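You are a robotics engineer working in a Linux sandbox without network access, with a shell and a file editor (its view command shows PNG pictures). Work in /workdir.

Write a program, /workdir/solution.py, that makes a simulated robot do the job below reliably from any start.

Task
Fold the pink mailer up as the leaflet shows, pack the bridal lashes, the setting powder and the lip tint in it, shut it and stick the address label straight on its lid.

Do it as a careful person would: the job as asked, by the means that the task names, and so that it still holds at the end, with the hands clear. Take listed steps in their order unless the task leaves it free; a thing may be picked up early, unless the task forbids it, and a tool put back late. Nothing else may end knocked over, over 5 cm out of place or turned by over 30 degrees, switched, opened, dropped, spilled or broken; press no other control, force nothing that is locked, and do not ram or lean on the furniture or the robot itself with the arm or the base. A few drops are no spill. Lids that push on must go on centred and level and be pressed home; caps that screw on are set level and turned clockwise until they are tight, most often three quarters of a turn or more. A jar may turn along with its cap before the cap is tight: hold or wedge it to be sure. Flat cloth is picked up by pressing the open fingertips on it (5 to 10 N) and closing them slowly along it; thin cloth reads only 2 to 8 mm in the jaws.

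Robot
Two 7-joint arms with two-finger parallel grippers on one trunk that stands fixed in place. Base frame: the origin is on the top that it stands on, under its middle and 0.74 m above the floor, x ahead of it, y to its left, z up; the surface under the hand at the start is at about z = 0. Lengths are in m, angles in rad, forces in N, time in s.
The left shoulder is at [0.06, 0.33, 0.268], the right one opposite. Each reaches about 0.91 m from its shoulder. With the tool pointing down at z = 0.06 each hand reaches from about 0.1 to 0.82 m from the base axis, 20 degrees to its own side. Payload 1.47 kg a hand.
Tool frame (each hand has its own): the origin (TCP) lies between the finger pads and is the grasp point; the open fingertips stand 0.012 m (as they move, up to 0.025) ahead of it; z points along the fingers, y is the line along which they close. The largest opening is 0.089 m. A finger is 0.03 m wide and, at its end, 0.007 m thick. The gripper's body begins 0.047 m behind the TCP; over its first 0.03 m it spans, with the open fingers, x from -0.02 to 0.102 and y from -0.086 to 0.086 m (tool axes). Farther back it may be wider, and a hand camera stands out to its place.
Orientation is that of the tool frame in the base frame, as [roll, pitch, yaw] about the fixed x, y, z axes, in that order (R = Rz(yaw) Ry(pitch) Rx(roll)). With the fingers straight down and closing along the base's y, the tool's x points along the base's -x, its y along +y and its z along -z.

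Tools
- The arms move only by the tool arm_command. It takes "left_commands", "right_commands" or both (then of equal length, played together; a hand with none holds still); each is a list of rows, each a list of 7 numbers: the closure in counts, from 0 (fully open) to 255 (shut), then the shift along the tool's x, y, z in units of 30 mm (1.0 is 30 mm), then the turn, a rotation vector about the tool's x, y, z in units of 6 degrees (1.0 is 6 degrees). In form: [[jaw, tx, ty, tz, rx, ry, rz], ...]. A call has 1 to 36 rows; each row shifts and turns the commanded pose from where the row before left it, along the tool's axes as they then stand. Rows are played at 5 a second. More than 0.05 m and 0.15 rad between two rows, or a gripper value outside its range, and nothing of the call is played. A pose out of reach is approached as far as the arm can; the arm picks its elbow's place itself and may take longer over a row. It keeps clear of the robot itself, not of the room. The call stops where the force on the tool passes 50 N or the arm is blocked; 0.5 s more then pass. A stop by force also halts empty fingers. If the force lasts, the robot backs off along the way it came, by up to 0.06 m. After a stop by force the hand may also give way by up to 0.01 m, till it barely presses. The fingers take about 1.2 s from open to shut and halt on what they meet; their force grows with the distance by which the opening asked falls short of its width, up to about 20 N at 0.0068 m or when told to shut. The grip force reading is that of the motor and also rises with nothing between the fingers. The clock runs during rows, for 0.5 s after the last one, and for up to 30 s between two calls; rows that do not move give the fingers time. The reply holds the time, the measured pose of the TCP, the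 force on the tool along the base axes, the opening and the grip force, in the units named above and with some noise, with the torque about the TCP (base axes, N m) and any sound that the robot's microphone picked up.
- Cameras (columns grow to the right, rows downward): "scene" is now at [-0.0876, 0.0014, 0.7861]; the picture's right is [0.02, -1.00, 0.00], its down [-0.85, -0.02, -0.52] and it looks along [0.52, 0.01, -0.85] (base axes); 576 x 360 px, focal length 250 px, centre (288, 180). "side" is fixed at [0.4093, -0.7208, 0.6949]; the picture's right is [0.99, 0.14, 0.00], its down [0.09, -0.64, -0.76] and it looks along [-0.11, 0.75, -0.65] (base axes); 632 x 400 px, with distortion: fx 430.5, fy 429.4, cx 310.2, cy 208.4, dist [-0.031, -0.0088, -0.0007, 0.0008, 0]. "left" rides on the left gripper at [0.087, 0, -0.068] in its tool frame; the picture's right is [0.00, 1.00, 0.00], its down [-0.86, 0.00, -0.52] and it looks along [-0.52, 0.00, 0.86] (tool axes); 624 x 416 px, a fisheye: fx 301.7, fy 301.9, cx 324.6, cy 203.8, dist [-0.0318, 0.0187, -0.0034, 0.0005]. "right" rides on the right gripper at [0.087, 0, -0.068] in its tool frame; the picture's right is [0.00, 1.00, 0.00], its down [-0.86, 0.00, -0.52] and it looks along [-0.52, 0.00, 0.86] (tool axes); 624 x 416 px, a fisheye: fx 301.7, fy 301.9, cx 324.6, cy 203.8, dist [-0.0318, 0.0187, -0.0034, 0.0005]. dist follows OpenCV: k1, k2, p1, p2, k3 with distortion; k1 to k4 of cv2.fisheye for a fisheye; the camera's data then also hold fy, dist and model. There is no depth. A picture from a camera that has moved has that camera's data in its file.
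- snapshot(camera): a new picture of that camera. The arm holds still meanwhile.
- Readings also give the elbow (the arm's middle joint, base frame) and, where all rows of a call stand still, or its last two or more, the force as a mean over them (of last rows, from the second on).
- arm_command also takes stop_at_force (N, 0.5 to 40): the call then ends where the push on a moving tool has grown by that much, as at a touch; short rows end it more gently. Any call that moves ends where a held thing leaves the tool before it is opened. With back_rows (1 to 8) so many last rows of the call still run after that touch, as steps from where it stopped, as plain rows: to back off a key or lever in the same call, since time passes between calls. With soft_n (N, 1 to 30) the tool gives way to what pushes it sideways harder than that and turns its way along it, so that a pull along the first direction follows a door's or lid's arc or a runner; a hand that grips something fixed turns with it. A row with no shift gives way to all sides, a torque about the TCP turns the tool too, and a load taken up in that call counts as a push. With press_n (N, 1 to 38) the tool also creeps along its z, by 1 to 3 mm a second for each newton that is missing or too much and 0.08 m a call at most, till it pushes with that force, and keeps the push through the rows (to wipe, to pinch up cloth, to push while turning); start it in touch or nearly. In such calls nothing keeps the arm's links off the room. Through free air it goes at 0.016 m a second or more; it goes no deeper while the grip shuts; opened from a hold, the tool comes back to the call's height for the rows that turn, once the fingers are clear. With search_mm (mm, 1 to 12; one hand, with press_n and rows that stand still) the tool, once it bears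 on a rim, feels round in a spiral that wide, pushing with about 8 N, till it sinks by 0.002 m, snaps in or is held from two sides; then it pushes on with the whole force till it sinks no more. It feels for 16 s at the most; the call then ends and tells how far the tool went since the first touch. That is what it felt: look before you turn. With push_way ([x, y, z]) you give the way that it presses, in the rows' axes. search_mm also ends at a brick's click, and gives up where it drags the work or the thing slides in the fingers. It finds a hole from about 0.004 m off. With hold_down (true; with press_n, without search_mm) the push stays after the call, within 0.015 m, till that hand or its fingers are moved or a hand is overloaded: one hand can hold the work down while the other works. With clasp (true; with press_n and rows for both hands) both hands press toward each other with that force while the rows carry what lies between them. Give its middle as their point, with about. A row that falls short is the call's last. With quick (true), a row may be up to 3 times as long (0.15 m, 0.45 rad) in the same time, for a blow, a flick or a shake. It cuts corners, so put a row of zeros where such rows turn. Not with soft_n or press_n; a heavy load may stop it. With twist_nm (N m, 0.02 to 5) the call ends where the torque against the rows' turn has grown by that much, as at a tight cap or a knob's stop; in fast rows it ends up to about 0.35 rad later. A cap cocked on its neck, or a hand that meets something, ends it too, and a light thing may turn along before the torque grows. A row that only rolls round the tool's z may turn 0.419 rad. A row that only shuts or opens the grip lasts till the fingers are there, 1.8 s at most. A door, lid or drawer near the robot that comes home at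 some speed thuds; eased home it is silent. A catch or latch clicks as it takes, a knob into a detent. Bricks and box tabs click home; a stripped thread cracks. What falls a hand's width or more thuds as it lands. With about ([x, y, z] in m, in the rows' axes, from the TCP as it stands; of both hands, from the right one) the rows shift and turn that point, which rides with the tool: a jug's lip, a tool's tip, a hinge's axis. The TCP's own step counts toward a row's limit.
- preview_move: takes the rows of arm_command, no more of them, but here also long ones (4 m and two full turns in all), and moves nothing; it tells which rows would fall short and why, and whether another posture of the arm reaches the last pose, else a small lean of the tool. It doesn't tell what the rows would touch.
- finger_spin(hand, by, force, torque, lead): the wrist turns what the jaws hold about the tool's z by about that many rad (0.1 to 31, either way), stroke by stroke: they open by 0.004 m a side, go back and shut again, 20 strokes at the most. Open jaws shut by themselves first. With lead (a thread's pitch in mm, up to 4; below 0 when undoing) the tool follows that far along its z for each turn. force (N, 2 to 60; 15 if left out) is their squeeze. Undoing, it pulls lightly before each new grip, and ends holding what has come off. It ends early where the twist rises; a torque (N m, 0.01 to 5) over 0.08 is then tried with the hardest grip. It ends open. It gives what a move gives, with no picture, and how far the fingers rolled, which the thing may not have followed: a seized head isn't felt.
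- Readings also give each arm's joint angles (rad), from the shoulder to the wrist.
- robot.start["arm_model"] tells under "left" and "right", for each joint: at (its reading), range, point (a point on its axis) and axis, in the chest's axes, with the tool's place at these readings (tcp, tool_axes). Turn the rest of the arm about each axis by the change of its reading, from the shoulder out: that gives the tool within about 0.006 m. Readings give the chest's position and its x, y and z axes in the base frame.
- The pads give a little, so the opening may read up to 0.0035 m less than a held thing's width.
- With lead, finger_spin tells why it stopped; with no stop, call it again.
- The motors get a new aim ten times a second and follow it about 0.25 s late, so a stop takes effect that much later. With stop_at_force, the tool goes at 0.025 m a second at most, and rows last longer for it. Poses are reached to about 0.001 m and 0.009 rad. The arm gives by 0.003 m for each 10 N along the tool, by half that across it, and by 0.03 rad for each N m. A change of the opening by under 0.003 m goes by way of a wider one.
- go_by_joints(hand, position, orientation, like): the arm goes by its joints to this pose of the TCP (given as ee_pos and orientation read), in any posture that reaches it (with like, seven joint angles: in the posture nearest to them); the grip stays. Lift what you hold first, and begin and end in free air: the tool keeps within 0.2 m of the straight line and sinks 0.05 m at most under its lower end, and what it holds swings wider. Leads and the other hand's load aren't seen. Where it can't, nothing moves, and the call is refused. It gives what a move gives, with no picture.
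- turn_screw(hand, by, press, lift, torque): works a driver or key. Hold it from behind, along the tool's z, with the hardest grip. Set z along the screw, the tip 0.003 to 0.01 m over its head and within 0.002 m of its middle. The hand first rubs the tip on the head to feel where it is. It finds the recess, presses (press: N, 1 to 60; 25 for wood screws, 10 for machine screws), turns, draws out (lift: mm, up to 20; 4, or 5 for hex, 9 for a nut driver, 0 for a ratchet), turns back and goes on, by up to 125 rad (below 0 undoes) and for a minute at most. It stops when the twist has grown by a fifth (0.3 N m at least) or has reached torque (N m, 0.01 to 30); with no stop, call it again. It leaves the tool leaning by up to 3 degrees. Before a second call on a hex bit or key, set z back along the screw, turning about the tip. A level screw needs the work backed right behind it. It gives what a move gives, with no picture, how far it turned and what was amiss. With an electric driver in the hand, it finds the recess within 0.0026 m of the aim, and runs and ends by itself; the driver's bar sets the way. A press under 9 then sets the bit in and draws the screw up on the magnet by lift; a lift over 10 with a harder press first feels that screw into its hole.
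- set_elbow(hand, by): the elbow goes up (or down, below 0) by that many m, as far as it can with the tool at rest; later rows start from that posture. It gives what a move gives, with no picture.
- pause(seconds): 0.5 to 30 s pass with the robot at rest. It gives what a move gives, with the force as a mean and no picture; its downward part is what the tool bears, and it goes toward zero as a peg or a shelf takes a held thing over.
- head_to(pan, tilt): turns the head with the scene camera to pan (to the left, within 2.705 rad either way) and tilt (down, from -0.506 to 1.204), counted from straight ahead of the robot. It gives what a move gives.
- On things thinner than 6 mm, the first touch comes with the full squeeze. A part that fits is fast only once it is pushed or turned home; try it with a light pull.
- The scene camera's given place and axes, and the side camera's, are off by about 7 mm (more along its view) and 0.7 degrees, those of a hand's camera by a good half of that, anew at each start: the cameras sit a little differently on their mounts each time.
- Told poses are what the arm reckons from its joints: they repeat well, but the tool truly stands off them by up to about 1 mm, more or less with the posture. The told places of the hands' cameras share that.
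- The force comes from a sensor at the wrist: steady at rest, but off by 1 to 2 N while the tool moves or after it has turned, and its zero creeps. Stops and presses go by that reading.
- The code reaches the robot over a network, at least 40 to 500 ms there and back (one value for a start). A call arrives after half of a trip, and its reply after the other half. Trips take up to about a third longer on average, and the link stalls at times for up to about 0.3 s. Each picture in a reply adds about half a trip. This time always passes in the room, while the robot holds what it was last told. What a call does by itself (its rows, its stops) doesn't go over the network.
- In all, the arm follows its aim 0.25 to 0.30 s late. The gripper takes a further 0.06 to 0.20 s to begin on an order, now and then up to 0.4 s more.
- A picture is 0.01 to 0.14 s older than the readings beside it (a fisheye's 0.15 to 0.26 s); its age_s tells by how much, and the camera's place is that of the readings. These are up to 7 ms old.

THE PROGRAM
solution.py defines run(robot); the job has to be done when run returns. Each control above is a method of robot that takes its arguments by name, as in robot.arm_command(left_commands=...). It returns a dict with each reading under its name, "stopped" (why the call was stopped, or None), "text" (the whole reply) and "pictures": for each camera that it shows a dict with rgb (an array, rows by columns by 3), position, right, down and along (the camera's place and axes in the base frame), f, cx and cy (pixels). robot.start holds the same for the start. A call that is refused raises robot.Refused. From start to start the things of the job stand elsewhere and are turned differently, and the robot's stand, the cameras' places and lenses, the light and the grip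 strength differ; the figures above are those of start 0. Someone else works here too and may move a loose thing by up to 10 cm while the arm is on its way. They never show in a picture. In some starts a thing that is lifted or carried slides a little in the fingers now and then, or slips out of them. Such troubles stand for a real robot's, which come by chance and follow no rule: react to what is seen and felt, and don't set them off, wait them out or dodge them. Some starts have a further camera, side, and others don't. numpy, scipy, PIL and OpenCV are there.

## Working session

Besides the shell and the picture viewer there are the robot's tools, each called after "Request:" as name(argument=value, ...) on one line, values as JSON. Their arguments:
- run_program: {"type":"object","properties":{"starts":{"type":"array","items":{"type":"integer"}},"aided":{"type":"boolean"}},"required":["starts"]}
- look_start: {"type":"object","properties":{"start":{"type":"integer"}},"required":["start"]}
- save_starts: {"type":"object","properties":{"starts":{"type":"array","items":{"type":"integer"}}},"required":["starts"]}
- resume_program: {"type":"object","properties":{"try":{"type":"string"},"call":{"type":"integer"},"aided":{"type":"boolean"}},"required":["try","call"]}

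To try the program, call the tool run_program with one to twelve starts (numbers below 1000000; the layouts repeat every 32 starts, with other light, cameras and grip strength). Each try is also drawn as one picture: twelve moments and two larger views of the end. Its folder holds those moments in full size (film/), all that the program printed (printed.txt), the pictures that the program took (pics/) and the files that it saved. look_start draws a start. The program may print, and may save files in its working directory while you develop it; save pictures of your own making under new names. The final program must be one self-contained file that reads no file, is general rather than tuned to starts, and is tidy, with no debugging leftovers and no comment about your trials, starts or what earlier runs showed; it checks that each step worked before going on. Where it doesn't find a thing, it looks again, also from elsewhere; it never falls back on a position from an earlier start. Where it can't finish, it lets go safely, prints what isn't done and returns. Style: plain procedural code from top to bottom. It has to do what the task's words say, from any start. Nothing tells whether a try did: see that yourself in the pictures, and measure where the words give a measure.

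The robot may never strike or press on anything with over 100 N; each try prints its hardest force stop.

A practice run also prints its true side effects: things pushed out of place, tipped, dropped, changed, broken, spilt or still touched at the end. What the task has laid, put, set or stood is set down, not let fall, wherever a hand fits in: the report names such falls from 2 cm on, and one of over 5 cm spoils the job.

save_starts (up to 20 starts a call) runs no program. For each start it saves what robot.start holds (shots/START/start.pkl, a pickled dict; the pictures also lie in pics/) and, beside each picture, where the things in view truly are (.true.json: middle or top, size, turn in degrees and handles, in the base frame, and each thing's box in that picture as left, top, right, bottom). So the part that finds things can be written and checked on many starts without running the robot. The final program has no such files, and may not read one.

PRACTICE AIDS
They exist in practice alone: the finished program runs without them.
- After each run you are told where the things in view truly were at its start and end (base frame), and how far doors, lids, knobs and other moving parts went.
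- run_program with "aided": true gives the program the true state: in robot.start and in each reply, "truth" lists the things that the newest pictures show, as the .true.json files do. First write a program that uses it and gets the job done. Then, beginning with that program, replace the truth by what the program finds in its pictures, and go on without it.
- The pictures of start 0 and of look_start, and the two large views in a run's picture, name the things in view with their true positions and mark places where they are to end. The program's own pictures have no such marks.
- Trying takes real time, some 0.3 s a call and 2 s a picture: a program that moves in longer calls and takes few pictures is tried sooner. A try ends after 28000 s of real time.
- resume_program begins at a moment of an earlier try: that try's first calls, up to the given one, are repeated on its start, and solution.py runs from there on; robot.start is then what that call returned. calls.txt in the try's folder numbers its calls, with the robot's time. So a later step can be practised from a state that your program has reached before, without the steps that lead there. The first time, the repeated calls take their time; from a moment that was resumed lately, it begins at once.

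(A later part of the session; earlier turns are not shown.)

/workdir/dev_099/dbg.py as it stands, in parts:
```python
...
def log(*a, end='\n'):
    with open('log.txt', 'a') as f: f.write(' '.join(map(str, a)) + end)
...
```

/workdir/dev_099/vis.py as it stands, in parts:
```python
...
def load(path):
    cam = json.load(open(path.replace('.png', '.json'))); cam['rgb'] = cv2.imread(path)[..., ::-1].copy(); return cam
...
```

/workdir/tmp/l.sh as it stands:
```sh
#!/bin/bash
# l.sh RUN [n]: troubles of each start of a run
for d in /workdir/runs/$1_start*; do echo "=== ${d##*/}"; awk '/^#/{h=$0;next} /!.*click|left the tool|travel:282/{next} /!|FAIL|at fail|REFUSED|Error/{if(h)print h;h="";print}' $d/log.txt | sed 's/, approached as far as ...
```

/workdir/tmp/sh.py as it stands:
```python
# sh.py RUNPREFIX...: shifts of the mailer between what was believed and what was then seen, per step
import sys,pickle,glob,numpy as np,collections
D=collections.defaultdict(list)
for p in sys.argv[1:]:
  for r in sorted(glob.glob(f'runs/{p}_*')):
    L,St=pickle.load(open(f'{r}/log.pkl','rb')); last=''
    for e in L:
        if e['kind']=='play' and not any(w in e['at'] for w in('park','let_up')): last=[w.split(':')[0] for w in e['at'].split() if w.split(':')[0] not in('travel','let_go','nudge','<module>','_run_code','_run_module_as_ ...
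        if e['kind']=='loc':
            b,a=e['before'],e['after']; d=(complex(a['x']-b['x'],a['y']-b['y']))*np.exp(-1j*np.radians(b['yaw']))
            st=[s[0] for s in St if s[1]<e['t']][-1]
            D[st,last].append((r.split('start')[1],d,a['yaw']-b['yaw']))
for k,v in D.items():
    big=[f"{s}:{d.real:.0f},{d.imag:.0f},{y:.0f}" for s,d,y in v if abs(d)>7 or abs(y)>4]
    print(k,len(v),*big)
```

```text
truly, parts that move: pink mailer left front ear turns from 90 (shut) to 0 (open) degrees: -0 at the start, -3.6 to 164.7 on the way, 90 at the end; pink mailer front wall turns from 90 (shut) to 0 (open) degrees: 0 at the start, 0 to 136.5 on the way, 89.1 at the end; pink mailer left outer wall turns from 90 (shut) to 0 (open) degrees: -0 at the start, -0 to 90.4 on the way, 89.6 at the end; pink mailer right front ear turns from 90 (shut) to 0 (open) degrees: -0 at the start, -3.6 to 165.7 on the way, 89.5 at the end; pink mailer left wall top turns from 90 (shut) to 0 (open) degrees: -0 at the start, -0 to 92.6 on the way, 91 at the end; pink mailer left inner wall turns from 90 (shut) to 0 (open) degrees: -0 at the start, -0 to 99.9 on the way, 88.4 at the end; pink mailer right outer wall turns from 90 (shut) to 0 (open) degrees: -0 at the start, -0 to 90.4 on the way, 89.6 at the end; pink mailer left back ear turns from 90 (shut) to 0 (open) degrees: 0 at the start, -73.6 to 164.7 on the way, 90 at the end
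The mailer is folded, packed, shut and labelled.

start 17: the program ran to its end; ended at 730 s after 387 calls; force stops 0; side effects: none; picture: runs/101_start17/film.png
truly, at the start (base frame, m): pink mailer middle [0.313, 0.013, 0.002], turned 119.0 degrees; bridal lashes middle [0.366, -0.279, 0.013], turned -176.0 degrees; pink mailer inside top [0.31, 0.011, 0.003], turned 119.0 degrees; setting powder middle [0.378, -0.434, 0.013], turned -176.0 degrees; lip tint middle [0.372, -0.357, 0.014], turned -176.0 degrees; address label middle [0.305, 0.325, 0.076], turned 54.0 degrees; order tray middle [0.372, -0.359, 0.006], turned -176.0 degrees; pink mailer left inner wall middle [0.412, -0.165, 0.002], turned to -0.0 degrees (shut 90.0, open 0.0); pink mailer left wall top middle [0.394, -0.132, 0.002], turned to -0.0 degrees (shut 90.0, open 0.0); pink mailer left outer wall middle [0.375, -0.099, 0.002], turned to -0.0 degrees (shut 90.0, open 0.0); pink mailer left front ear middle [0.442, -0.045, 0.002], turned to -0.0 degrees (shut 90.0, open 0.0); pink mailer left back ear middle [0.294, -0.127, 0.002], turned to 0.0 degrees (shut 90.0, open 0.0); pink mailer front wall middle [0.388, 0.054, 0.002], turned to 0.0 degrees (shut 90.0, open 0.0); pink mailer left lid wing middle [0.217, -0.164, 0.002], turned to 0.0 degrees (shut 90.0, open 0.0); pink mailer right front ear middle [0.332, 0.152, 0.002], turned to -0.0 degrees (shut 90.0, open 0.0); pink mailer right outer wall middle [0.251, 0.125, 0.002], turned to -0.0 degrees (shut 90.0, open 0.0)
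truly, at the end (base frame, m): pink mailer middle [0.378, 0.018, 0.002], turned 113.0 degrees; bridal lashes middle [0.375, 0.016, 0.029], turned -67.0 degrees; pink mailer inside top [0.374, 0.016, 0.003], turned 113.0 degrees; setting powder middle [0.37, 0.014, 0.012], turned -67.0 degrees; lip tint middle [0.376, 0.015, 0.047], turned -68.0 degrees; address label middle [0.372, 0.021, 0.07], turned 113.0 degrees; pink mailer right wall top middle [0.343, 0.101, 0.071], turned to 90.5 degrees (shut 90.0, open 0.0); pink mailer left wall top middle [0.413, -0.065, 0.071], turned to 90.4 degrees (shut 90.0, open 0.0); pink mailer right front ear middle [0.37, 0.112, 0.035], turned to 89.4 degrees (shut 90.0, open 0.0); pink mailer left back ear middle [0.386, -0.076, 0.034], turned to 90.0 degrees (shut 90.0, open 0.0); label feeder middle [0.255, 0.361, 0.038], turned 54.0 degrees; pink mailer right outer wall middle [0.342, 0.104, 0.036], turned to 89.6 degrees (shut 90.0, open 0.0); pink mailer left outer wall middle [0.414, -0.068, 0.036], turned to 89.6 degrees (shut 90.0, open 0.0); pink mailer left lid wing middle [0.406, -0.055, 0.043], turned to 100.1 degrees (shut 90.0, open 0.0); pink mailer right inner wall middle [0.345, 0.098, 0.037], turned to 88.9 degrees (shut 90.0, open 0.0); pink mailer right lid wing middle [0.346, 0.089, 0.043], turned to 99.7 degrees (shut 90.0, open 0.0)
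truly, parts that move: pink mailer left inner wall turns from 90 (shut) to 0 (open) degrees: -0 at the start, -0 to 110.2 on the way, 89 at the end; pink mailer left wall top turns from 90 (shut) to 0 (open) degrees: -0 at the start, -0 to 91.7 on the way, 90.4 at the end; pink mailer left outer wall turns from 90 (shut) to 0 (open) degrees: -0 at the start, -0 to 90.4 on the way, 89.6 at the end; pink mailer left front ear turns from 90 (shut) to 0 (open) degrees: -0 at the start, -3.5 to 164.7 on the way, 90 at the end; pink mailer left back ear turns from 90 (shut) to 0 (open) degrees: 0 at the start, -68.3 to 163.5 on the way, 90 at the end; pink mailer front wall turns from 90 (shut) to 0 (open) degrees: 0 at the start, 0 to 136.4 on the way, 89.2 at the end; pink mailer left lid wing turns from 90 (shut) to 0 (open) degrees: 0 at the start, 0 to 172 on the way, 100.1 at the end; pink mailer right front ear turns from 90 (shut) to 0 (open) degrees: -0 at the start, -3.5 to 163.6 on the way, 89.4 at the end
The mailer is folded, packed, shut and labelled.

start 26: the program ran to its end; ended at 832 s after 451 calls; force stops 0; side effects: none; picture: runs/101_start26/film.png
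truly, at the start (base frame, m): pink mailer middle [0.313, 0.026, 0.002], turned 116.0 degrees; bridal lashes middle [0.388, -0.291, 0.013], turned 90.0 degrees; pink mailer inside top [0.31, 0.025, 0.003], turned 116.0 degrees; setting powder middle [0.232, -0.291, 0.013], turned 90.0 degrees; lip tint middle [0.31, -0.291, 0.014], turned 90.0 degrees; address label middle [0.344, 0.365, 0.076], turned 78.0 degrees; order tray middle [0.308, -0.291, 0.006], turned 90.0 degrees; pink mailer left inner wall middle [0.403, -0.156, 0.002], turned to -0.0 degrees (shut 90.0, open 0.0); pink mailer left wall top middle [0.387, -0.123, 0.002], turned to -0.0 degrees (shut 90.0, open 0.0); pink mailer front wall middle [0.39, 0.064, 0.002], turned to 0.0 degrees (shut 90.0, open 0.0); pink mailer right front ear middle [0.34, 0.165, 0.002], turned to -0.0 degrees (shut 90.0, open 0.0); pink mailer left outer wall middle [0.37, -0.089, 0.002], turned to -0.0 degrees (shut 90.0, open 0.0); pink mailer left back ear middle [0.287, -0.112, 0.002], turned to 0.0 degrees (shut 90.0, open 0.0); pink mailer right outer wall middle [0.257, 0.141, 0.002], turned to -0.0 degrees (shut 90.0, open 0.0); pink mailer right wall top middle [0.24, 0.175, 0.002], turned to -0.0 degrees (shut 90.0, open 0.0); pink mailer left front ear middle [0.439, -0.038, 0.002], turned to -0.0 degrees (shut 90.0, open 0.0)
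truly, at the end (base frame, m): pink mailer middle [0.296, 0.054, 0.002], turned 86.0 degrees; bridal lashes middle [0.291, 0.055, 0.029], turned 86.0 degrees; setting powder middle [0.286, 0.056, 0.012], turned 86.0 degrees; address label middle [0.291, 0.061, 0.07], turned 87.0 degrees; label feeder middle [0.285, 0.378, 0.038], turned 78.0 degrees; pink mailer right wall top middle [0.302, 0.144, 0.071], turned to 90.7 degrees (shut 90.0, open 0.0); pink mailer left wall top middle [0.291, -0.036, 0.07], turned to 93.3 degrees (shut 90.0, open 0.0); pink mailer right outer wall middle [0.303, 0.147, 0.036], turned to 89.6 degrees (shut 90.0, open 0.0); pink mailer left outer wall middle [0.29, -0.039, 0.036], turned to 89.6 degrees (shut 90.0, open 0.0); order tray middle [0.308, -0.291, 0.006], turned 90.0 degrees; pink mailer right lid wing middle [0.297, 0.132, 0.043], turned to 99.7 degrees (shut 90.0, open 0.0); pink mailer right inner wall middle [0.302, 0.14, 0.037], turned to 88.7 degrees (shut 90.0, open 0.0); pink mailer left front ear middle [0.32, -0.038, 0.035], turned to 89.4 degrees (shut 90.0, open 0.0); pink mailer left inner wall middle [0.291, -0.032, 0.037], turned to 86.1 degrees (shut 90.0, open 0.0); pink mailer left lid wing middle [0.287, -0.022, 0.044], turned to 102.2 degrees (shut 90.0, open 0.0); pink mailer lid middle [0.294, 0.054, 0.068], turned to 93.2 degrees (shut 90.0, open 0.0)
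truly, parts that move: pink mailer left inner wall turns from 90 (shut) to 0 (open) degrees: -0 at the start, -0 to 102.1 on the way, 86.1 at the end; pink mailer left wall top turns from 90 (shut) to 0 (open) degrees: -0 at the start, -0 to 93.3 on the way, 93.3 at the end; pink mailer front wall turns from 90 (shut) to 0 (open) degrees: 0 at the start, 0 to 135.8 on the way, 88.4 at the end; pink mailer right front ear turns from 90 (shut) to 0 (open) degrees: -0 at the start, -2.4 to 165.6 on the way, 90 at the end; pink mailer left outer wall turns from 90 (shut) to 0 (open) degrees: -0 at the start, -0 to 90.4 on the way, 89.6 at the end; pink mailer left back ear turns from 90 (shut) to 0 (open) degrees: 0 at the start, -74.1 to 168.9 on the way, 89.5 at the end; pink mailer right outer wall turns from 90 (shut) to 0 (open) degrees: -0 at the start, -0 to 90.4 on the way, 89.6 at the end; pink mailer right wall top turns from 90 (shut) to 0 (open) degrees: -0 at the start, -0 to 90.7 on the way, 90.7 at the end
Trying to shut the lid: the lid does not stay shut.
Trying to shut the lid: the lid does not stay shut.
The mailer is folded, packed, shut and labelled.

start 28: the program ran to its end; ended at 760 s after 378 calls; force stops 0; side effects: none; picture: runs/101_start28/film.png
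truly, at the start (base frame, m): pink mailer middle [0.28, 0.045, 0.002], turned 84.0 degrees; bridal lashes middle [0.334, -0.332, 0.013], turned 91.0 degrees; pink mailer inside top [0.276, 0.046, 0.003], turned 84.0 degrees; setting powder middle [0.178, -0.335, 0.013], turned 91.0 degrees; lip tint middle [0.256, -0.334, 0.014], turned 91.0 degrees; address label middle [0.313, 0.369, 0.076], turned 97.0 degrees; pink mailer front wall middle [0.365, 0.036, 0.002], turned to 0.0 degrees (shut 90.0, open 0.0); pink mailer right front ear middle [0.376, 0.148, 0.002], turned to -0.0 degrees (shut 90.0, open 0.0); pink mailer right outer wall middle [0.294, 0.172, 0.002], turned to -0.0 degrees (shut 90.0, open 0.0); pink mailer left front ear middle [0.352, -0.076, 0.002], turned to -0.0 degrees (shut 90.0, open 0.0); order tray middle [0.254, -0.334, 0.006], turned 91.0 degrees; pink mailer right wall top middle [0.298, 0.21, 0.002], turned to -0.0 degrees (shut 90.0, open 0.0); pink mailer right inner wall middle [0.302, 0.247, 0.002], turned to -0.0 degrees (shut 90.0, open 0.0); pink mailer left inner wall middle [0.258, -0.156, 0.002], turned to -0.0 degrees (shut 90.0, open 0.0); pink mailer left outer wall middle [0.266, -0.082, 0.002], turned to -0.0 degrees (shut 90.0, open 0.0); pink mailer right back ear middle [0.208, 0.166, 0.002], turned to 0.0 degrees (shut 90.0, open 0.0)
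truly, at the end (base frame, m): pink mailer middle [0.319, -0.029, 0.002], turned 102.0 degrees; bridal lashes middle [0.317, -0.03, 0.029], turned -77.0 degrees; pink mailer inside top [0.315, -0.029, 0.003], turned 102.0 degrees; setting powder middle [0.315, -0.029, 0.012], turned 103.0 degrees; lip tint middle [0.316, -0.033, 0.047], turned -77.0 degrees; address label middle [0.315, -0.023, 0.07], turned 103.0 degrees; pink mailer left wall top middle [0.339, -0.117, 0.07], turned to 91.7 degrees (shut 90.0, open 0.0); pink mailer right wall top middle [0.3, 0.059, 0.07], turned to 92.5 degrees (shut 90.0, open 0.0); order tray middle [0.254, -0.334, 0.006], turned 91.0 degrees; label feeder middle [0.252, 0.362, 0.038], turned 97.0 degrees; pink mailer right front ear middle [0.328, 0.066, 0.035], turned to 89.6 degrees (shut 90.0, open 0.0); pink mailer left back ear middle [0.311, -0.122, 0.034], turned to 90.0 degrees (shut 90.0, open 0.0); pink mailer left outer wall middle [0.34, -0.12, 0.036], turned to 89.6 degrees (shut 90.0, open 0.0); pink mailer right outer wall middle [0.299, 0.063, 0.036], turned to 89.6 degrees (shut 90.0, open 0.0); pink mailer left inner wall middle [0.338, -0.113, 0.037], turned to 87.7 degrees (shut 90.0, open 0.0); pink mailer left lid wing middle [0.334, -0.104, 0.044], turned to 102.5 degrees (shut 90.0, open 0.0)
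truly, parts that move: pink mailer front wall turns from 90 (shut) to 0 (open) degrees: 0 at the start, 0 to 136.5 on the way, 89.2 at the end; pink mailer right front ear turns from 90 (shut) to 0 (open) degrees: -0 at the start, -3.6 to 162.2 on the way, 89.6 at the end; pink mailer right outer wall turns from 90 (shut) to 0 (open) degrees: -0 at the start, -0 to 90.4 on the way, 89.6 at the end; pink mailer left front ear turns from 90 (shut) to 0 (open) degrees: -0 at the start, -3.6 to 166.1 on the way, 89.9 at the end; pink mailer right wall top turns from 90 (shut) to 0 (open) degrees: -0 at the start, -0 to 94.2 on the way, 92.5 at the end; pink mailer right inner wall turns from 90 (shut) to 0 (open) degrees: -0 at the start, -0 to 105.3 on the way, 86.9 at the end; pink mailer left inner wall turns from 90 (shut) to 0 (open) degrees: -0 at the start, -0 to 106.1 on the way, 87.7 at the end; pink mailer left outer wall turns from 90 (shut) to 0 (open) degrees: -0 at the start, -0 to 90.4 on the way, 89.6 at the end
The mailer is folded, packed, shut and labelled.

start 30: the program ran to its end; ended at 798 s after 472 calls; force stops 0; side effects: none; picture: runs/101_start30/film.png
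truly, at the start (base frame, m): pink mailer middle [0.289, -0.054, 0.002], turned 88.0 degrees; bridal lashes middle [0.384, -0.382, 0.013], turned 92.0 degrees; pink mailer inside top [0.285, -0.053, 0.003], turned 88.0 degrees; setting powder middle [0.228, -0.387, 0.013], turned 92.0 degrees; lip tint middle [0.306, -0.384, 0.014], turned 92.0 degrees; address label middle [0.342, 0.297, 0.076], turned 117.0 degrees; pink mailer front wall middle [0.375, -0.057, 0.002], turned to 0.0 degrees (shut 90.0, open 0.0); pink mailer right front ear middle [0.379, 0.056, 0.002], turned to -0.0 degrees (shut 90.0, open 0.0); folded pyjama top middle [0.075, -0.622, 0.031], turned 90.0 degrees; pink mailer right outer wall middle [0.295, 0.074, 0.002], turned to -0.0 degrees (shut 90.0, open 0.0); pink mailer left front ear middle [0.369, -0.17, 0.002], turned to -0.0 degrees (shut 90.0, open 0.0); folded pyjama top middle [0.078, -0.616, 0.01], turned 89.0 degrees; pink mailer right wall top middle [0.296, 0.112, 0.002], turned to -0.0 degrees (shut 90.0, open 0.0); pink mailer right inner wall middle [0.298, 0.149, 0.002], turned to -0.0 degrees (shut 90.0, open 0.0); pink mailer left outer wall middle [0.284, -0.181, 0.002], turned to -0.0 degrees (shut 90.0, open 0.0); pink mailer right back ear middle [0.21, 0.063, 0.002], turned to 0.0 degrees (shut 90.0, open 0.0)
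truly, at the end (base frame, m): pink mailer middle [0.368, 0.051, 0.002], turned 109.0 degrees; bridal lashes middle [0.365, 0.049, 0.029], turned -71.0 degrees; pink mailer inside top [0.364, 0.05, 0.003], turned 109.0 degrees; setting powder middle [0.362, 0.049, 0.012], turned 109.0 degrees; lip tint middle [0.366, 0.049, 0.047], turned -71.0 degrees; address label middle [0.361, 0.186, 0.0], turned 124.0 degrees; label feeder middle [0.288, 0.268, 0.038], turned 117.0 degrees; pink mailer right wall top middle [0.34, 0.137, 0.071], turned to 91.1 degrees (shut 90.0, open 0.0); pink mailer left wall top middle [0.397, -0.034, 0.071], turned to 89.4 degrees (shut 90.0, open 0.0); pink mailer right front ear middle [0.367, 0.146, 0.035], turned to 90.0 degrees (shut 90.0, open 0.0); pink mailer left back ear middle [0.37, -0.043, 0.034], turned to 90.0 degrees (shut 90.0, open 0.0); pink mailer right outer wall middle [0.338, 0.14, 0.037], turned to 89.6 degrees (shut 90.0, open 0.0); pink mailer left outer wall middle [0.398, -0.038, 0.036], turned to 89.6 degrees (shut 90.0, open 0.0); pink mailer right lid wing middle [0.342, 0.124, 0.045], turned to 100.2 degrees (shut 90.0, open 0.0); pink mailer right inner wall middle [0.341, 0.133, 0.037], turned to 88.3 degrees (shut 90.0, open 0.0); pink mailer left lid wing middle [0.391, -0.023, 0.045], turned to 100.1 degrees (shut 90.0, open 0.0)
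truly, parts that move: pink mailer front wall turns from 90 (shut) to 0 (open) degrees: 0 at the start, 0 to 137.5 on the way, 89.2 at the end; pink mailer right front ear turns from 90 (shut) to 0 (open) degrees: -0 at the start, -5.2 to 164.8 on the way, 90 at the end; pink mailer right outer wall turns from 90 (shut) to 0 (open) degrees: -0 at the start, -0.1 to 90.5 on the way, 89.6 at the end; pink mailer left front ear turns from 90 (shut) to 0 (open) degrees: -0 at the start, -5.2 to 162.2 on the way, 89.9 at the end; pink mailer right wall top turns from 90 (shut) to 0 (open) degrees: -0 at the start, -0 to 91.1 on the way, 91.1 at the end; pink mailer right inner wall turns from 90 (shut) to 0 (open) degrees: -0 at the start, -0 to 103.3 on the way, 88.3 at the end; pink mailer left outer wall turns from 90 (shut) to 0 (open) degrees: -0 at the start, -0 to 90.4 on the way, 89.6 at the end; pink mailer right back ear turns from 90 (shut) to 0 (open) degrees: 0 at the start, -50.7 to 161.6 on the way, 90 at the end
Trying to take the label: the address label was not found.
Trying to take the label: the address label was not found.
Trying to take the label: the address label was not found.
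Not done: take the label, lay the label on, press the label down.

start 31: the program ran to its end; ended at 709 s after 393 calls; force stops 0; side effects: none; picture: runs/101_start31/film.png
truly, at the start (base frame, m): pink mailer middle [0.329, 0.065, 0.002], turned 126.0 degrees; bridal lashes middle [0.238, -0.29, 0.013], turned -91.0 degrees; pink mailer inside top [0.326, 0.063, 0.003], turned 126.0 degrees; setting powder middle [0.394, -0.292, 0.013], turned -91.0 degrees; lip tint middle [0.316, -0.291, 0.014], turned -91.0 degrees; address label middle [0.361, 0.364, 0.076], turned 86.0 degrees; order tray middle [0.318, -0.291, 0.006], turned -91.0 degrees; pink mailer front wall middle [0.399, 0.115, 0.002], turned to 0.0 degrees (shut 90.0, open 0.0); pink mailer left front ear middle [0.464, 0.023, 0.002], turned to -0.0 degrees (shut 90.0, open 0.0); pink mailer left outer wall middle [0.404, -0.039, 0.002], turned to -0.0 degrees (shut 90.0, open 0.0); pink mailer back wall middle [0.26, 0.014, 0.002], turned to -0.0 degrees (shut 90.0, open 0.0); pink mailer left inner wall middle [0.448, -0.099, 0.002], turned to -0.0 degrees (shut 90.0, open 0.0); pink mailer right front ear middle [0.331, 0.206, 0.002], turned to -0.0 degrees (shut 90.0, open 0.0); pink mailer left wall top middle [0.427, -0.069, 0.002], turned to -0.0 degrees (shut 90.0, open 0.0); pink mailer left back ear middle [0.327, -0.076, 0.002], turned to 0.0 degrees (shut 90.0, open 0.0); pink mailer right outer wall middle [0.254, 0.169, 0.002], turned to -0.0 degrees (shut 90.0, open 0.0)
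truly, at the end (base frame, m): pink mailer middle [0.355, -0.007, 0.002], turned 109.0 degrees; bridal lashes middle [0.356, -0.014, 0.029], turned -69.0 degrees; pink mailer inside top [0.351, -0.008, 0.003], turned 109.0 degrees; setting powder middle [0.349, -0.01, 0.012], turned -70.0 degrees; lip tint middle [0.353, -0.01, 0.047], turned -71.0 degrees; address label middle [0.349, -0.002, 0.07], turned 110.0 degrees; pink mailer right wall top middle [0.326, 0.078, 0.07], turned to 93.2 degrees (shut 90.0, open 0.0); pink mailer left wall top middle [0.385, -0.092, 0.07], turned to 92.6 degrees (shut 90.0, open 0.0); order tray middle [0.318, -0.291, 0.006], turned -91.0 degrees; label feeder middle [0.3, 0.369, 0.038], turned 86.0 degrees; pink mailer left back ear middle [0.355, -0.102, 0.036], turned to 89.8 degrees (shut 90.0, open 0.0); pink mailer right front ear middle [0.353, 0.088, 0.035], turned to 89.4 degrees (shut 90.0, open 0.0); pink mailer right outer wall middle [0.325, 0.082, 0.036], turned to 89.6 degrees (shut 90.0, open 0.0); pink mailer left outer wall middle [0.386, -0.095, 0.036], turned to 89.6 degrees (shut 90.0, open 0.0); pink mailer left lid wing middle [0.372, -0.082, 0.043], turned to 102.4 degrees (shut 90.0, open 0.0); pink mailer right inner wall middle [0.327, 0.075, 0.037], turned to 86.2 degrees (shut 90.0, open 0.0)
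truly, parts that move: pink mailer front wall turns from 90 (shut) to 0 (open) degrees: 0 at the start, 0 to 136.1 on the way, 89.4 at the end; pink mailer left front ear turns from 90 (shut) to 0 (open) degrees: -0 at the start, -2.9 to 166.2 on the way, 89.8 at the end; pink mailer left outer wall turns from 90 (shut) to 0 (open) degrees: -0 at the start, -0 to 90.4 on the way, 89.6 at the end; pink mailer back wall turns from 90 (shut) to 0 (open) degrees: -0 at the start, -0 to 160.1 on the way, 85.5 at the end; pink mailer left inner wall turns from 90 (shut) to 0 (open) degrees: -0 at the start, -0 to 105.9 on the way, 86.8 at the end; pink mailer right front ear turns from 90 (shut) to 0 (open) degrees: -0 at the start, -2.9 to 161.8 on the way, 89.4 at the end; pink mailer left wall top turns from 90 (shut) to 0 (open) degrees: -0 at the start, -0 to 93.9 on the way, 92.6 at the end; pink mailer left back ear turns from 90 (shut) to 0 (open) degrees: 0 at the start, -70.5 to 164.4 on the way, 89.8 at the end
The mailer is folded, packed, shut and labelled.

start 55: the program ran to its end; ended at 701 s after 304 calls; force stops 1, the hardest at 60 N; side effects: none; picture: runs/101_start55/film.png
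truly, at the start (base frame, m): pink mailer middle [0.122, -0.159, 0.002], turned -108.0 degrees; bridal lashes middle [0.025, 0.19, 0.013], turned -90.0 degrees; pink mailer inside top [0.126, -0.16, 0.003], turned -108.0 degrees; setting powder middle [0.181, 0.19, 0.013], turned -90.0 degrees; lip tint middle [0.103, 0.19, 0.014], turned -90.0 degrees; address label middle [0.056, -0.494, 0.076], turned -82.0 degrees; leaflet middle [0.528, -0.113, 0.133], turned -81.0 degrees; pink mailer left lid wing middle [0.316, -0.109, 0.002], turned to 0.0 degrees (shut 90.0, open 0.0); shorts middle [0.608, -0.531, 0.028], its own corners (two of the hem, then the upper outer ends) [[0.533, -0.539, 0.001], [0.623, -0.438, 0.002], [0.573, -0.481, 0.023], [0.707, -0.492, 0.001]], the middle of its top edge [0.669, -0.477, 0.017], 20% lying open; pink mailer left back ear middle [0.237, -0.078, 0.002], turned to 0.0 degrees (shut 90.0, open 0.0); pink mailer tuck flap middle [0.361, -0.236, 0.002], turned to -0.0 degrees (shut 90.0, open 0.0); pink mailer lid middle [0.284, -0.211, 0.002], turned to -0.0 degrees (shut 90.0, open 0.0); folded shorts middle [0.34, -0.748, 0.024], turned 0.0 degrees; pink mailer right lid wing middle [0.25, -0.313, 0.002], turned to 0.0 degrees (shut 90.0, open 0.0); label feeder middle [0.117, -0.486, 0.038], turned -82.0 degrees; pink mailer back wall middle [0.204, -0.185, 0.002], turned to -0.0 degrees (shut 90.0, open 0.0)
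truly, at the end (base frame, m): pink mailer middle [0.319, -0.238, 0.002], turned -77.0 degrees; bridal lashes middle [0.025, 0.19, 0.013], turned -90.0 degrees; pink mailer inside top [0.322, -0.237, 0.003], turned -77.0 degrees; setting powder middle [0.181, 0.19, 0.013], turned -90.0 degrees; lip tint middle [0.103, 0.19, 0.014], turned -90.0 degrees; address label middle [0.056, -0.494, 0.076], turned -82.0 degrees; pink mailer left lid wing middle [0.376, -0.114, 0.112], turned to -0.0 degrees (shut 90.0, open 0.0); pink mailer right wall top middle [0.349, -0.371, 0.059], turned to 41.7 degrees (shut 90.0, open 0.0); pink mailer right inner wall middle [0.343, -0.342, 0.078], turned to 58.8 degrees (shut 90.0, open 0.0); pink mailer right lid wing middle [0.425, -0.323, 0.112], turned to 0.9 degrees (shut 90.0, open 0.0); pink mailer tuck flap middle [0.44, -0.21, 0.183], turned to 5.9 degrees (shut 90.0, open 0.0); pink mailer left back ear middle [0.356, -0.116, 0.033], turned to -23.9 degrees (shut 90.0, open 0.0); pink mailer left inner wall middle [0.273, -0.04, 0.004], turned to 1.2 degrees (shut 90.0, open 0.0); pink mailer right outer wall middle [0.345, -0.35, 0.029], turned to 51.1 degrees (shut 90.0, open 0.0); pink mailer right front ear middle [0.307, -0.334, 0.037], turned to 88.6 degrees (shut 90.0, open 0.0); pink mailer left wall top middle [0.281, -0.076, 0.002], turned to 1.2 degrees (shut 90.0, open 0.0)
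truly, parts that move: pink mailer left lid wing turns from 90 (shut) to 0 (open) degrees: 0 at the start, 0 to 0.7 on the way, -0 at the end; pink mailer left back ear turns from 90 (shut) to 0 (open) degrees: 0 at the start, -49.9 to 1.4 on the way, -23.9 at the end; pink mailer tuck flap turns from 90 (shut) to 0 (open) degrees: -0 at the start, -25.5 to 113.3 on the way, 5.9 at the end; pink mailer lid turns from 90 (shut) to 0 (open) degrees: -0 at the start, -61.6 to 9.2 on the way, -25.5 at the end; pink mailer right lid wing turns from 90 (shut) to 0 (open) degrees: 0 at the start, 0 to 1.2 on the way, 0.9 at the end; pink mailer back wall turns from 90 (shut) to 0 (open) degrees: -0 at the start, -0.1 to 153.7 on the way, 84 at the end; pink mailer right back ear turns from 90 (shut) to 0 (open) degrees: 0 at the start, -26.4 to 168.5 on the way, 98.2 at the end; pink mailer right outer wall turns from 90 (shut) to 0 (open) degrees: -0 at the start, -0 to 90.4 on the way, 51.1 at the end
Trying to lock one side: the side wall did not click home.
Trying to lock one side: the side wall did not click home.
Trying to lock one side: a hand was stopped on its way.
Not done: lock one side, lock the other side, pack the setting powder, pack the bridal lashes, pack the lip tint, fold one wing, fold the other wing, bend the tuck flap, shut the lid, make room for the label, take the label, lay the label on, press the label down.

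start 41: the program ran to its end; ended at 1014 s after 479 calls; force stops 0; side effects: none; picture: runs/101_start41/film.png
truly, at the start (base frame, m): pink mailer middle [0.108, -0.166, 0.002], turned -79.0 degrees; bridal lashes middle [0.029, 0.188, 0.013], turned -90.0 degrees; pink mailer inside top [0.112, -0.165, 0.003], turned -79.0 degrees; setting powder middle [0.185, 0.188, 0.013], turned -90.0 degrees; lip tint middle [0.107, 0.188, 0.014], turned -90.0 degrees; address label middle [0.022, -0.465, 0.076], turned -110.0 degrees; leaflet middle [0.572, -0.113, 0.133], turned -100.0 degrees; shorts middle [0.608, -0.531, 0.028], its own corners (two of the hem, then the upper outer ends) [[0.533, -0.538, 0.001], [0.624, -0.438, 0.002], [0.573, -0.481, 0.023], [0.708, -0.492, 0.001]], the middle of its top edge [0.669, -0.477, 0.017], 20% lying open; pink mailer tuck flap middle [0.355, -0.118, 0.002], turned to -0.0 degrees (shut 90.0, open 0.0); pink mailer right lid wing middle [0.296, -0.239, 0.002], turned to 0.0 degrees (shut 90.0, open 0.0); pink mailer left lid wing middle [0.255, -0.028, 0.002], turned to 0.0 degrees (shut 90.0, open 0.0); pink mailer lid middle [0.276, -0.134, 0.002], turned to -0.0 degrees (shut 90.0, open 0.0); pyjama top middle [0.629, 0.206, 0.035], its own corners (two of the hem, then the upper outer ends) [[0.653, 0.147, 0.001], [0.606, 0.197, 0.001], [0.639, 0.312, 0.001], [0.668, 0.231, 0.001]], the middle of its top edge [0.65, 0.222, 0.077], 17% lying open; folded shorts middle [0.34, -0.748, 0.024], turned 0.0 degrees; folded shorts middle [0.34, -0.755, 0.008], turned 0.0 degrees; pink mailer right back ear middle [0.213, -0.261, 0.002], turned to 0.0 degrees (shut 90.0, open 0.0)
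truly, at the end (base frame, m): address label middle [0.022, -0.465, 0.076], turned -110.0 degrees; pink mailer right wall top middle [0.351, 0.008, 0.071], turned to 90.6 degrees (shut 90.0, open 0.0); pink mailer left wall top middle [0.196, -0.084, 0.071], turned to 89.9 degrees (shut 90.0, open 0.0); pink mailer back wall middle [0.248, 0.005, 0.036], turned to 91.1 degrees (shut 90.0, open 0.0); order tray middle [0.109, 0.188, 0.006], turned -90.0 degrees; pink mailer front wall middle [0.3, -0.083, 0.036], turned to 89.2 degrees (shut 90.0, open 0.0); pink mailer right lid wing middle [0.34, 0.003, 0.043], turned to 100.1 degrees (shut 90.0, open 0.0); pink mailer left lid wing middle [0.206, -0.076, 0.043], turned to 99.9 degrees (shut 90.0, open 0.0); pink mailer right outer wall middle [0.354, 0.009, 0.036], turned to 89.6 degrees (shut 90.0, open 0.0); pink mailer left outer wall middle [0.193, -0.086, 0.036], turned to 89.6 degrees (shut 90.0, open 0.0); pink mailer right inner wall middle [0.348, 0.006, 0.037], turned to 88.8 degrees (shut 90.0, open 0.0); pink mailer left inner wall middle [0.199, -0.082, 0.037], turned to 89.5 degrees (shut 90.0, open 0.0); pink mailer lid middle [0.274, -0.038, 0.068], turned to 91.4 degrees (shut 90.0, open 0.0); folded pyjama top middle [0.325, 0.422, 0.031], turned -90.0 degrees; folded pyjama top middle [0.321, 0.416, 0.01], turned -91.0 degrees; label feeder middle [0.08, -0.485, 0.038], turned -110.0 degrees
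truly, parts that move: pink mailer tuck flap turns from 90 (shut) to 0 (open) degrees: -0 at the start, -26.3 to 114.6 on the way, 88.2 at the end; pink mailer right lid wing turns from 90 (shut) to 0 (open) degrees: 0 at the start, 0 to 172 on the way, 100.1 at the end; pink mailer left lid wing turns from 90 (shut) to 0 (open) degrees: 0 at the start, 0 to 172 on the way, 99.9 at the end; pink mailer lid turns from 90 (shut) to 0 (open) degrees: -0 at the start, -67.1 to 91.5 on the way, 91.4 at the end; pink mailer right back ear turns from 90 (shut) to 0 (open) degrees: 0 at the start, -68.2 to 167.4 on the way, 89.5 at the end; pink mailer right inner wall turns from 90 (shut) to 0 (open) degrees: -0 at the start, -0 to 99 on the way, 88.8 at the end; pink mailer right wall top turns from 90 (shut) to 0 (open) degrees: -0 at the start, -0 to 94.1 on the way, 90.6 at the end; pink mailer right outer wall turns from 90 (shut) to 0 (open) degrees: -0 at the start, -0 to 90.4 on the way, 89.6 at the end
Trying to take the label: an arm could not get to its place.
Trying to take the label: a hand was stopped on its way.
Trying to take the label: a hand was stopped on its way.
Not done: take the label, lay the label on, press the label down.

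start 38: the program ran to its end; ended at 1090 s after 501 calls; force stops 0; side effects: none; picture: runs/101_start38/film.png
truly, at the start (base frame, m): pink mailer middle [0.113, 0.135, 0.002], turned -86.0 degrees; bridal lashes middle [0.197, 0.425, 0.013], turned -85.0 degrees; pink mailer inside top [0.117, 0.135, 0.003], turned -86.0 degrees; setting powder middle [0.352, 0.439, 0.013], turned -85.0 degrees; lip tint middle [0.274, 0.432, 0.014], turned -85.0 degrees; address label middle [0.073, -0.189, 0.076], turned -85.0 degrees; leaflet middle [0.557, 0.137, 0.133], turned -89.0 degrees; pink mailer tuck flap middle [0.364, 0.151, 0.002], turned to -0.0 degrees (shut 90.0, open 0.0); pink mailer right lid wing middle [0.29, 0.039, 0.002], turned to 0.0 degrees (shut 90.0, open 0.0); pink mailer lid middle [0.283, 0.146, 0.002], turned to -0.0 degrees (shut 90.0, open 0.0); pink mailer right back ear middle [0.205, 0.028, 0.002], turned to 0.0 degrees (shut 90.0, open 0.0); pink mailer back wall middle [0.199, 0.14, 0.002], turned to -0.0 degrees (shut 90.0, open 0.0); pink mailer left lid wing middle [0.275, 0.253, 0.002], turned to 0.0 degrees (shut 90.0, open 0.0); folded pyjama top middle [0.325, 0.722, 0.031], turned -90.0 degrees; pink mailer left back ear middle [0.19, 0.253, 0.002], turned to 0.0 degrees (shut 90.0, open 0.0); pink mailer right outer wall middle [0.122, 0.007, 0.002], turned to -0.0 degrees (shut 90.0, open 0.0)
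truly, at the end (base frame, m): pink mailer middle [0.273, 0.021, 0.002], turned 40.0 degrees; bridal lashes middle [0.26, 0.016, 0.029], turned -139.0 degrees; setting powder middle [0.269, 0.026, 0.012], turned 131.0 degrees; lip tint middle [0.269, 0.024, 0.047], turned -139.0 degrees; address label middle [0.267, 0.021, 0.07], turned 41.0 degrees; label feeder middle [0.133, -0.183, 0.038], turned -85.0 degrees; pink mailer right wall top middle [0.342, 0.079, 0.071], turned to 89.9 degrees (shut 90.0, open 0.0); pink mailer left wall top middle [0.204, -0.037, 0.07], turned to 93.1 degrees (shut 90.0, open 0.0); pink mailer right lid wing middle [0.331, 0.073, 0.043], turned to 100.3 degrees (shut 90.0, open 0.0); pink mailer right outer wall middle [0.344, 0.081, 0.036], turned to 89.6 degrees (shut 90.0, open 0.0); pink mailer right inner wall middle [0.339, 0.077, 0.037], turned to 89.5 degrees (shut 90.0, open 0.0); pink mailer left outer wall middle [0.201, -0.039, 0.036], turned to 89.6 degrees (shut 90.0, open 0.0); pink mailer left lid wing middle [0.212, -0.027, 0.043], turned to 100.4 degrees (shut 90.0, open 0.0); order tray middle [0.276, 0.432, 0.006], turned -85.0 degrees; pink mailer left inner wall middle [0.207, -0.035, 0.037], turned to 86.3 degrees (shut 90.0, open 0.0); pink mailer back wall middle [0.24, 0.06, 0.036], turned to 91.1 degrees (shut 90.0, open 0.0)
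truly, parts that move: pink mailer tuck flap turns from 90 (shut) to 0 (open) degrees: -0 at the start, -26.6 to 114.6 on the way, 88.1 at the end; pink mailer right lid wing turns from 90 (shut) to 0 (open) degrees: 0 at the start, -0.1 to 172 on the way, 100.3 at the end; pink mailer lid turns from 90 (shut) to 0 (open) degrees: -0 at the start, -68.8 to 91.5 on the way, 91.5 at the end; pink mailer right back ear turns from 90 (shut) to 0 (open) degrees: 0 at the start, -53.7 to 165.8 on the way, 89.7 at the end; pink mailer back wall turns from 90 (shut) to 0 (open) degrees: -0 at the start, -0.1 to 154.8 on the way, 91.1 at the end; pink mailer left lid wing turns from 90 (shut) to 0 (open) degrees: 0 at the start, 0 to 172 on the way, 100.4 at the end; pink mailer left back ear turns from 90 (shut) to 0 (open) degrees: 0 at the start, -53.7 to 164.9 on the way, 89.4 at the end; pink mailer right outer wall turns from 90 (shut) to 0 (open) degrees: -0 at the start, -0.2 to 90.4 on the way, 89.6 at the end
Trying to fold one wing: the wing was not caught.
The mailer is folded, packed, shut and labelled.

start 52: the program ran to its end; ended at 763 s after 379 calls; force stops 0; side effects: none; picture: runs/101_start52/film.png
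truly, at the start (base frame, m): pink mailer middle [0.208, 0.062, 0.002], turned 97.0 degrees; bridal lashes middle [0.255, -0.268, 0.013], turned -172.0 degrees; pink mailer inside top [0.205, 0.062, 0.003], turned 97.0 degrees; setting powder middle [0.277, -0.422, 0.013], turned -172.0 degrees; lip tint middle [0.266, -0.345, 0.014], turned -172.0 degrees; address label middle [0.288, 0.421, 0.076], turned 93.0 degrees; order tray middle [0.266, -0.347, 0.006], turned -172.0 degrees; pink mailer front wall middle [0.294, 0.073, 0.002], turned to 0.0 degrees (shut 90.0, open 0.0); pink mailer left front ear middle [0.306, -0.039, 0.002], turned to -0.0 degrees (shut 90.0, open 0.0); pink mailer right front ear middle [0.278, 0.184, 0.002], turned to -0.0 degrees (shut 90.0, open 0.0); pink mailer left inner wall middle [0.234, -0.139, 0.002], turned to -0.0 degrees (shut 90.0, open 0.0); pink mailer left outer wall middle [0.224, -0.065, 0.002], turned to -0.0 degrees (shut 90.0, open 0.0); pink mailer right outer wall middle [0.193, 0.189, 0.002], turned to -0.0 degrees (shut 90.0, open 0.0); pink mailer left wall top middle [0.229, -0.102, 0.002], turned to -0.0 degrees (shut 90.0, open 0.0); pink mailer right wall top middle [0.188, 0.227, 0.002], turned to -0.0 degrees (shut 90.0, open 0.0); pink mailer right inner wall middle [0.183, 0.263, 0.002], turned to -0.0 degrees (shut 90.0, open 0.0)
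truly, at the end (base frame, m): pink mailer middle [0.304, -0.009, 0.002], turned 96.0 degrees; bridal lashes middle [0.3, -0.011, 0.029], turned -84.0 degrees; pink mailer inside top [0.3, -0.009, 0.003], turned 96.0 degrees; setting powder middle [0.296, -0.01, 0.012], turned -83.0 degrees; lip tint middle [0.3, -0.011, 0.047], turned -84.0 degrees; address label middle [0.299, -0.002, 0.07], turned 98.0 degrees; pink mailer right wall top middle [0.294, 0.081, 0.07], turned to 92.8 degrees (shut 90.0, open 0.0); pink mailer left wall top middle [0.314, -0.098, 0.07], turned to 91.8 degrees (shut 90.0, open 0.0); pink mailer right outer wall middle [0.294, 0.084, 0.036], turned to 89.6 degrees (shut 90.0, open 0.0); pink mailer left outer wall middle [0.314, -0.102, 0.036], turned to 89.6 degrees (shut 90.0, open 0.0); order tray middle [0.266, -0.347, 0.006], turned -172.0 degrees; pink mailer right front ear middle [0.323, 0.084, 0.035], turned to 89.5 degrees (shut 90.0, open 0.0); pink mailer left back ear middle [0.286, -0.101, 0.034], turned to 90.0 degrees (shut 90.0, open 0.0); pink mailer right inner wall middle [0.295, 0.077, 0.037], turned to 86.6 degrees (shut 90.0, open 0.0); pink mailer right lid wing middle [0.294, 0.068, 0.043], turned to 100.2 degrees (shut 90.0, open 0.0); pink mailer left inner wall middle [0.313, -0.095, 0.037], turned to 87.6 degrees (shut 90.0, open 0.0)
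truly, parts that move: pink mailer front wall turns from 90 (shut) to 0 (open) degrees: 0 at the start, 0 to 137.9 on the way, 89.2 at the end; pink mailer left front ear turns from 90 (shut) to 0 (open) degrees: -0 at the start, -5.9 to 159.8 on the way, 89.8 at the end; pink mailer right front ear turns from 90 (shut) to 0 (open) degrees: -0 at the start, -5.9 to 158.2 on the way, 89.5 at the end; pink mailer left inner wall turns from 90 (shut) to 0 (open) degrees: -0 at the start, -0 to 103.9 on the way, 87.6 at the end; pink mailer left outer wall turns from 90 (shut) to 0 (open) degrees: -0 at the start, -0 to 90.4 on the way, 89.6 at the end; pink mailer right outer wall turns from 90 (shut) to 0 (open) degrees: -0 at the start, -0 to 90.4 on the way, 89.6 at the end; pink mailer left wall top turns from 90 (shut) to 0 (open) degrees: -0 at the start, -0 to 91.9 on the way, 91.8 at the end; pink mailer right wall top turns from 90 (shut) to 0 (open) degrees: -0 at the start, -0 to 94.2 on the way, 92.8 at the end
The mailer is folded, packed, shut and labelled.
```

```bash
cd /workdir && tmp/l.sh 101 2>&1 | grep -v "^The mailer" | head -80; python3 tmp/sh.py 101 | grep ":"
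```

```text
=== 101_start11
=== 101_start14
=== 101_start15
=== 101_start17
=== 101_start26
# shut the lid t574.5
  FAIL the lid does not stay shut close_lid:1273 
  at fail t633 L(245,68,235)F(0,1,1)o88.8 R(-230,-83,235)F(0,1,1)o88.4 tf=68/90 llw=102/90 rlw=100/90 d=-0.1,0.5,1.5
  FAIL the lid does not stay shut close_lid:1273 
  at fail t681 L(224,106,236)F(0,1,1)o88.8 R(-192,-169,235)F(0,1,1)o88.8 l=49/39 tf=68/90 llw=102/90 rlw=100/90 d=-0.3,0.2,-0.4
=== 101_start28
=== 101_start30
=== 101_start31
=== 101_start38
# fold one wing t753.0
  FAIL the wing was not caught fold_wing:1212 
  at fail t791 L(-148,71,115)F(0,0,0)o72.0 R(0,-53,39)F(0,2,0)o2.9 fw=90/90 bw=91/86 llw=14/0 d=-0.4,-0.6,-0.0
=== 101_start41
# take the label t916.5
  REFUSED go_by_joints it found no way there; nothing moved straighten:300 sight:1108 take_label:1325 
   ! t928 right hand out of reach (row 11: the arm would meet the robot's body; short by 0.003 m and 0.052 rad) travel:283 take_label:1329
  FAIL an arm could not get to its place travel:285 take_label:1329
  at fail t928 L(126,214,234)F(1,-1,0)o88.4 R(-485,-265,139)F(0,-1,0)o19.5 fw=89/90 bw=91/90 l=91/93 rlw=100/90 d=-0.6,0.3,-0.1
   ! t954 right hand out of reach (row 1: the arm would meet the robot's body; short by 0.004 m and 0.0 rad) take_label:1330 
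  FAIL a hand was stopped on its way take_label:1330 
  at fail t954 L(126,214,234)F(1,-1,0)o88.4 R(-411,-198,77)F(0,0,-1)o19.9 fw=89/90 bw=91/90 l=91/93 rlw=100/90
=== 101_start52
=== 101_start55
# lock one side t391.7
  FAIL the side wall did not click home make_side:1094 
  at fail t517 L(-11,-58,39)F(0,0,2)o2.9 R(234,-56,235)F(0,0,0)o88.8 fw=90/90 bw=81/86 l=-26/-34 row=40/90 riw=63/90 d=-8.6,-6.6,-1.4
  FAIL the side wall did not click home make_side:1094 
  at fail t614 L(-4,-57,40)F(0,0,2)o2.9 R(246,-54,236)F(0,0,0)o88.8 fw=90/90 bw=80/86 l=-27/-40 rbe=86/90 row=51/90 rwt=31/90 riw=46/90 d=-5.1,-5.9,-0.6
   ! t686 stopped in row 8 (right hand): force 60 N roll_side:1068 make_side:1090
  FAIL a hand was stopped on its way roll_side:1068 make_side:1090
  at fail t686 L(-2,-55,40)F(3,1,1)o2.9 R(75,-1,67)F(-2,-4,10)o42.0 fw=89/90 bw=84/86 l=-26/-40 rbe=120/90 row=60/90 rwt=37/90 riw=80/90 d=-4.9,-3.5,-0.2
('raise the back wall', 'push_back') 12 14:0,-7,-1 30:-3,-12,-2 38:-5,-8,-2 41:6,-6,1 55:5,-6,1
('lock one side', 'slide') 29 55:10,3,0 55:8,4,0
('lock one side', 'press_tab') 13 55:10,3,2
('shut the lid', 'close_lid') 13 26:-5,34,-17 26:-7,36,-16
('lock one side', 'withdraw') 2 55:-7,-1,-1
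```

```bash
cd /workdir && cat > tmp/a.py <<'E'
import pickle,numpy as np,sys
L,St=pickle.load(open(f'runs/{sys.argv[1]}/log.pkl','rb')); last=None
for e in L:
    if e['kind']=='loc' and 'address label' in e['truth']:
        c=e['truth']['address label']['centre']
        if c!=last: print(e['t'],c,[s[0] for s in St if s[1]<e['t']][-1],'prev',prev if last else '')
        last=c; prev=e['t']
E
python3 tmp/a.py 101_start30; grep -E "^#|room" runs/101_start30/log.txt | cut -c1-120 | head -40
```

```text
28.8 [0.342, 0.297, 0.076] raise the front wall prev 
517.0 [0.379, 0.203, 0.023] fold the other wing prev 499.8
524.0 [0.364, 0.187, 0.004] bend the tuck flap prev 517.0
546.3 [0.361, 0.186, 0.0] shut the lid prev 524.0
# find the things t0.0
# raise the front wall t24.6
# crease the back wall t78.4
  room lever_back:924 290,-54,87 -10 -> 370,-34,82 13,59
# raise the back wall t118.8
  room push_back:967 369,-36,82 -30 -> 379,-16,77 13,5
# lock one side t191.2
  room fold_ears:1016 391,-21,74 -67 -> 441,39,84 14,15
  room right_back_wall:1030 441,38,84 14 -> 441,38,84 14,0
  room roll_side:1058 441,38,84 14 -> 441,38,84 14,0
# lock the other side t269.5
  room fold_ears:1016 444,39,85 -42 -> 424,119,65 13,18
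  room roll_side:1058 424,117,65 14 -> 434,87,80 13,8
# pack the setting powder t342.9
# pack the bridal lashes t379.8
# pack the lip tint t411.7
# fold one wing t446.8
  room fold_wing:1203 424,119,65 -21 -> 444,99,100 12,15
# fold the other wing t482.4
  room fold_wing:1203 447,100,99 -58 -> 457,130,74 13,12
# bend the tuck flap t517.0
  room bend_tuck:1226 458,130,74 -5 -> 458,100,89 12,7
# shut the lid t543.2
  room close_lid:1256 457,101,89 -23 -> 427,81,89 12,7
# make room for the label t598.1
  room <module>:74 428,81,88 -93 -> 368,51,108 13,15
# take the label t631.1
# clear the hands t797.9
```

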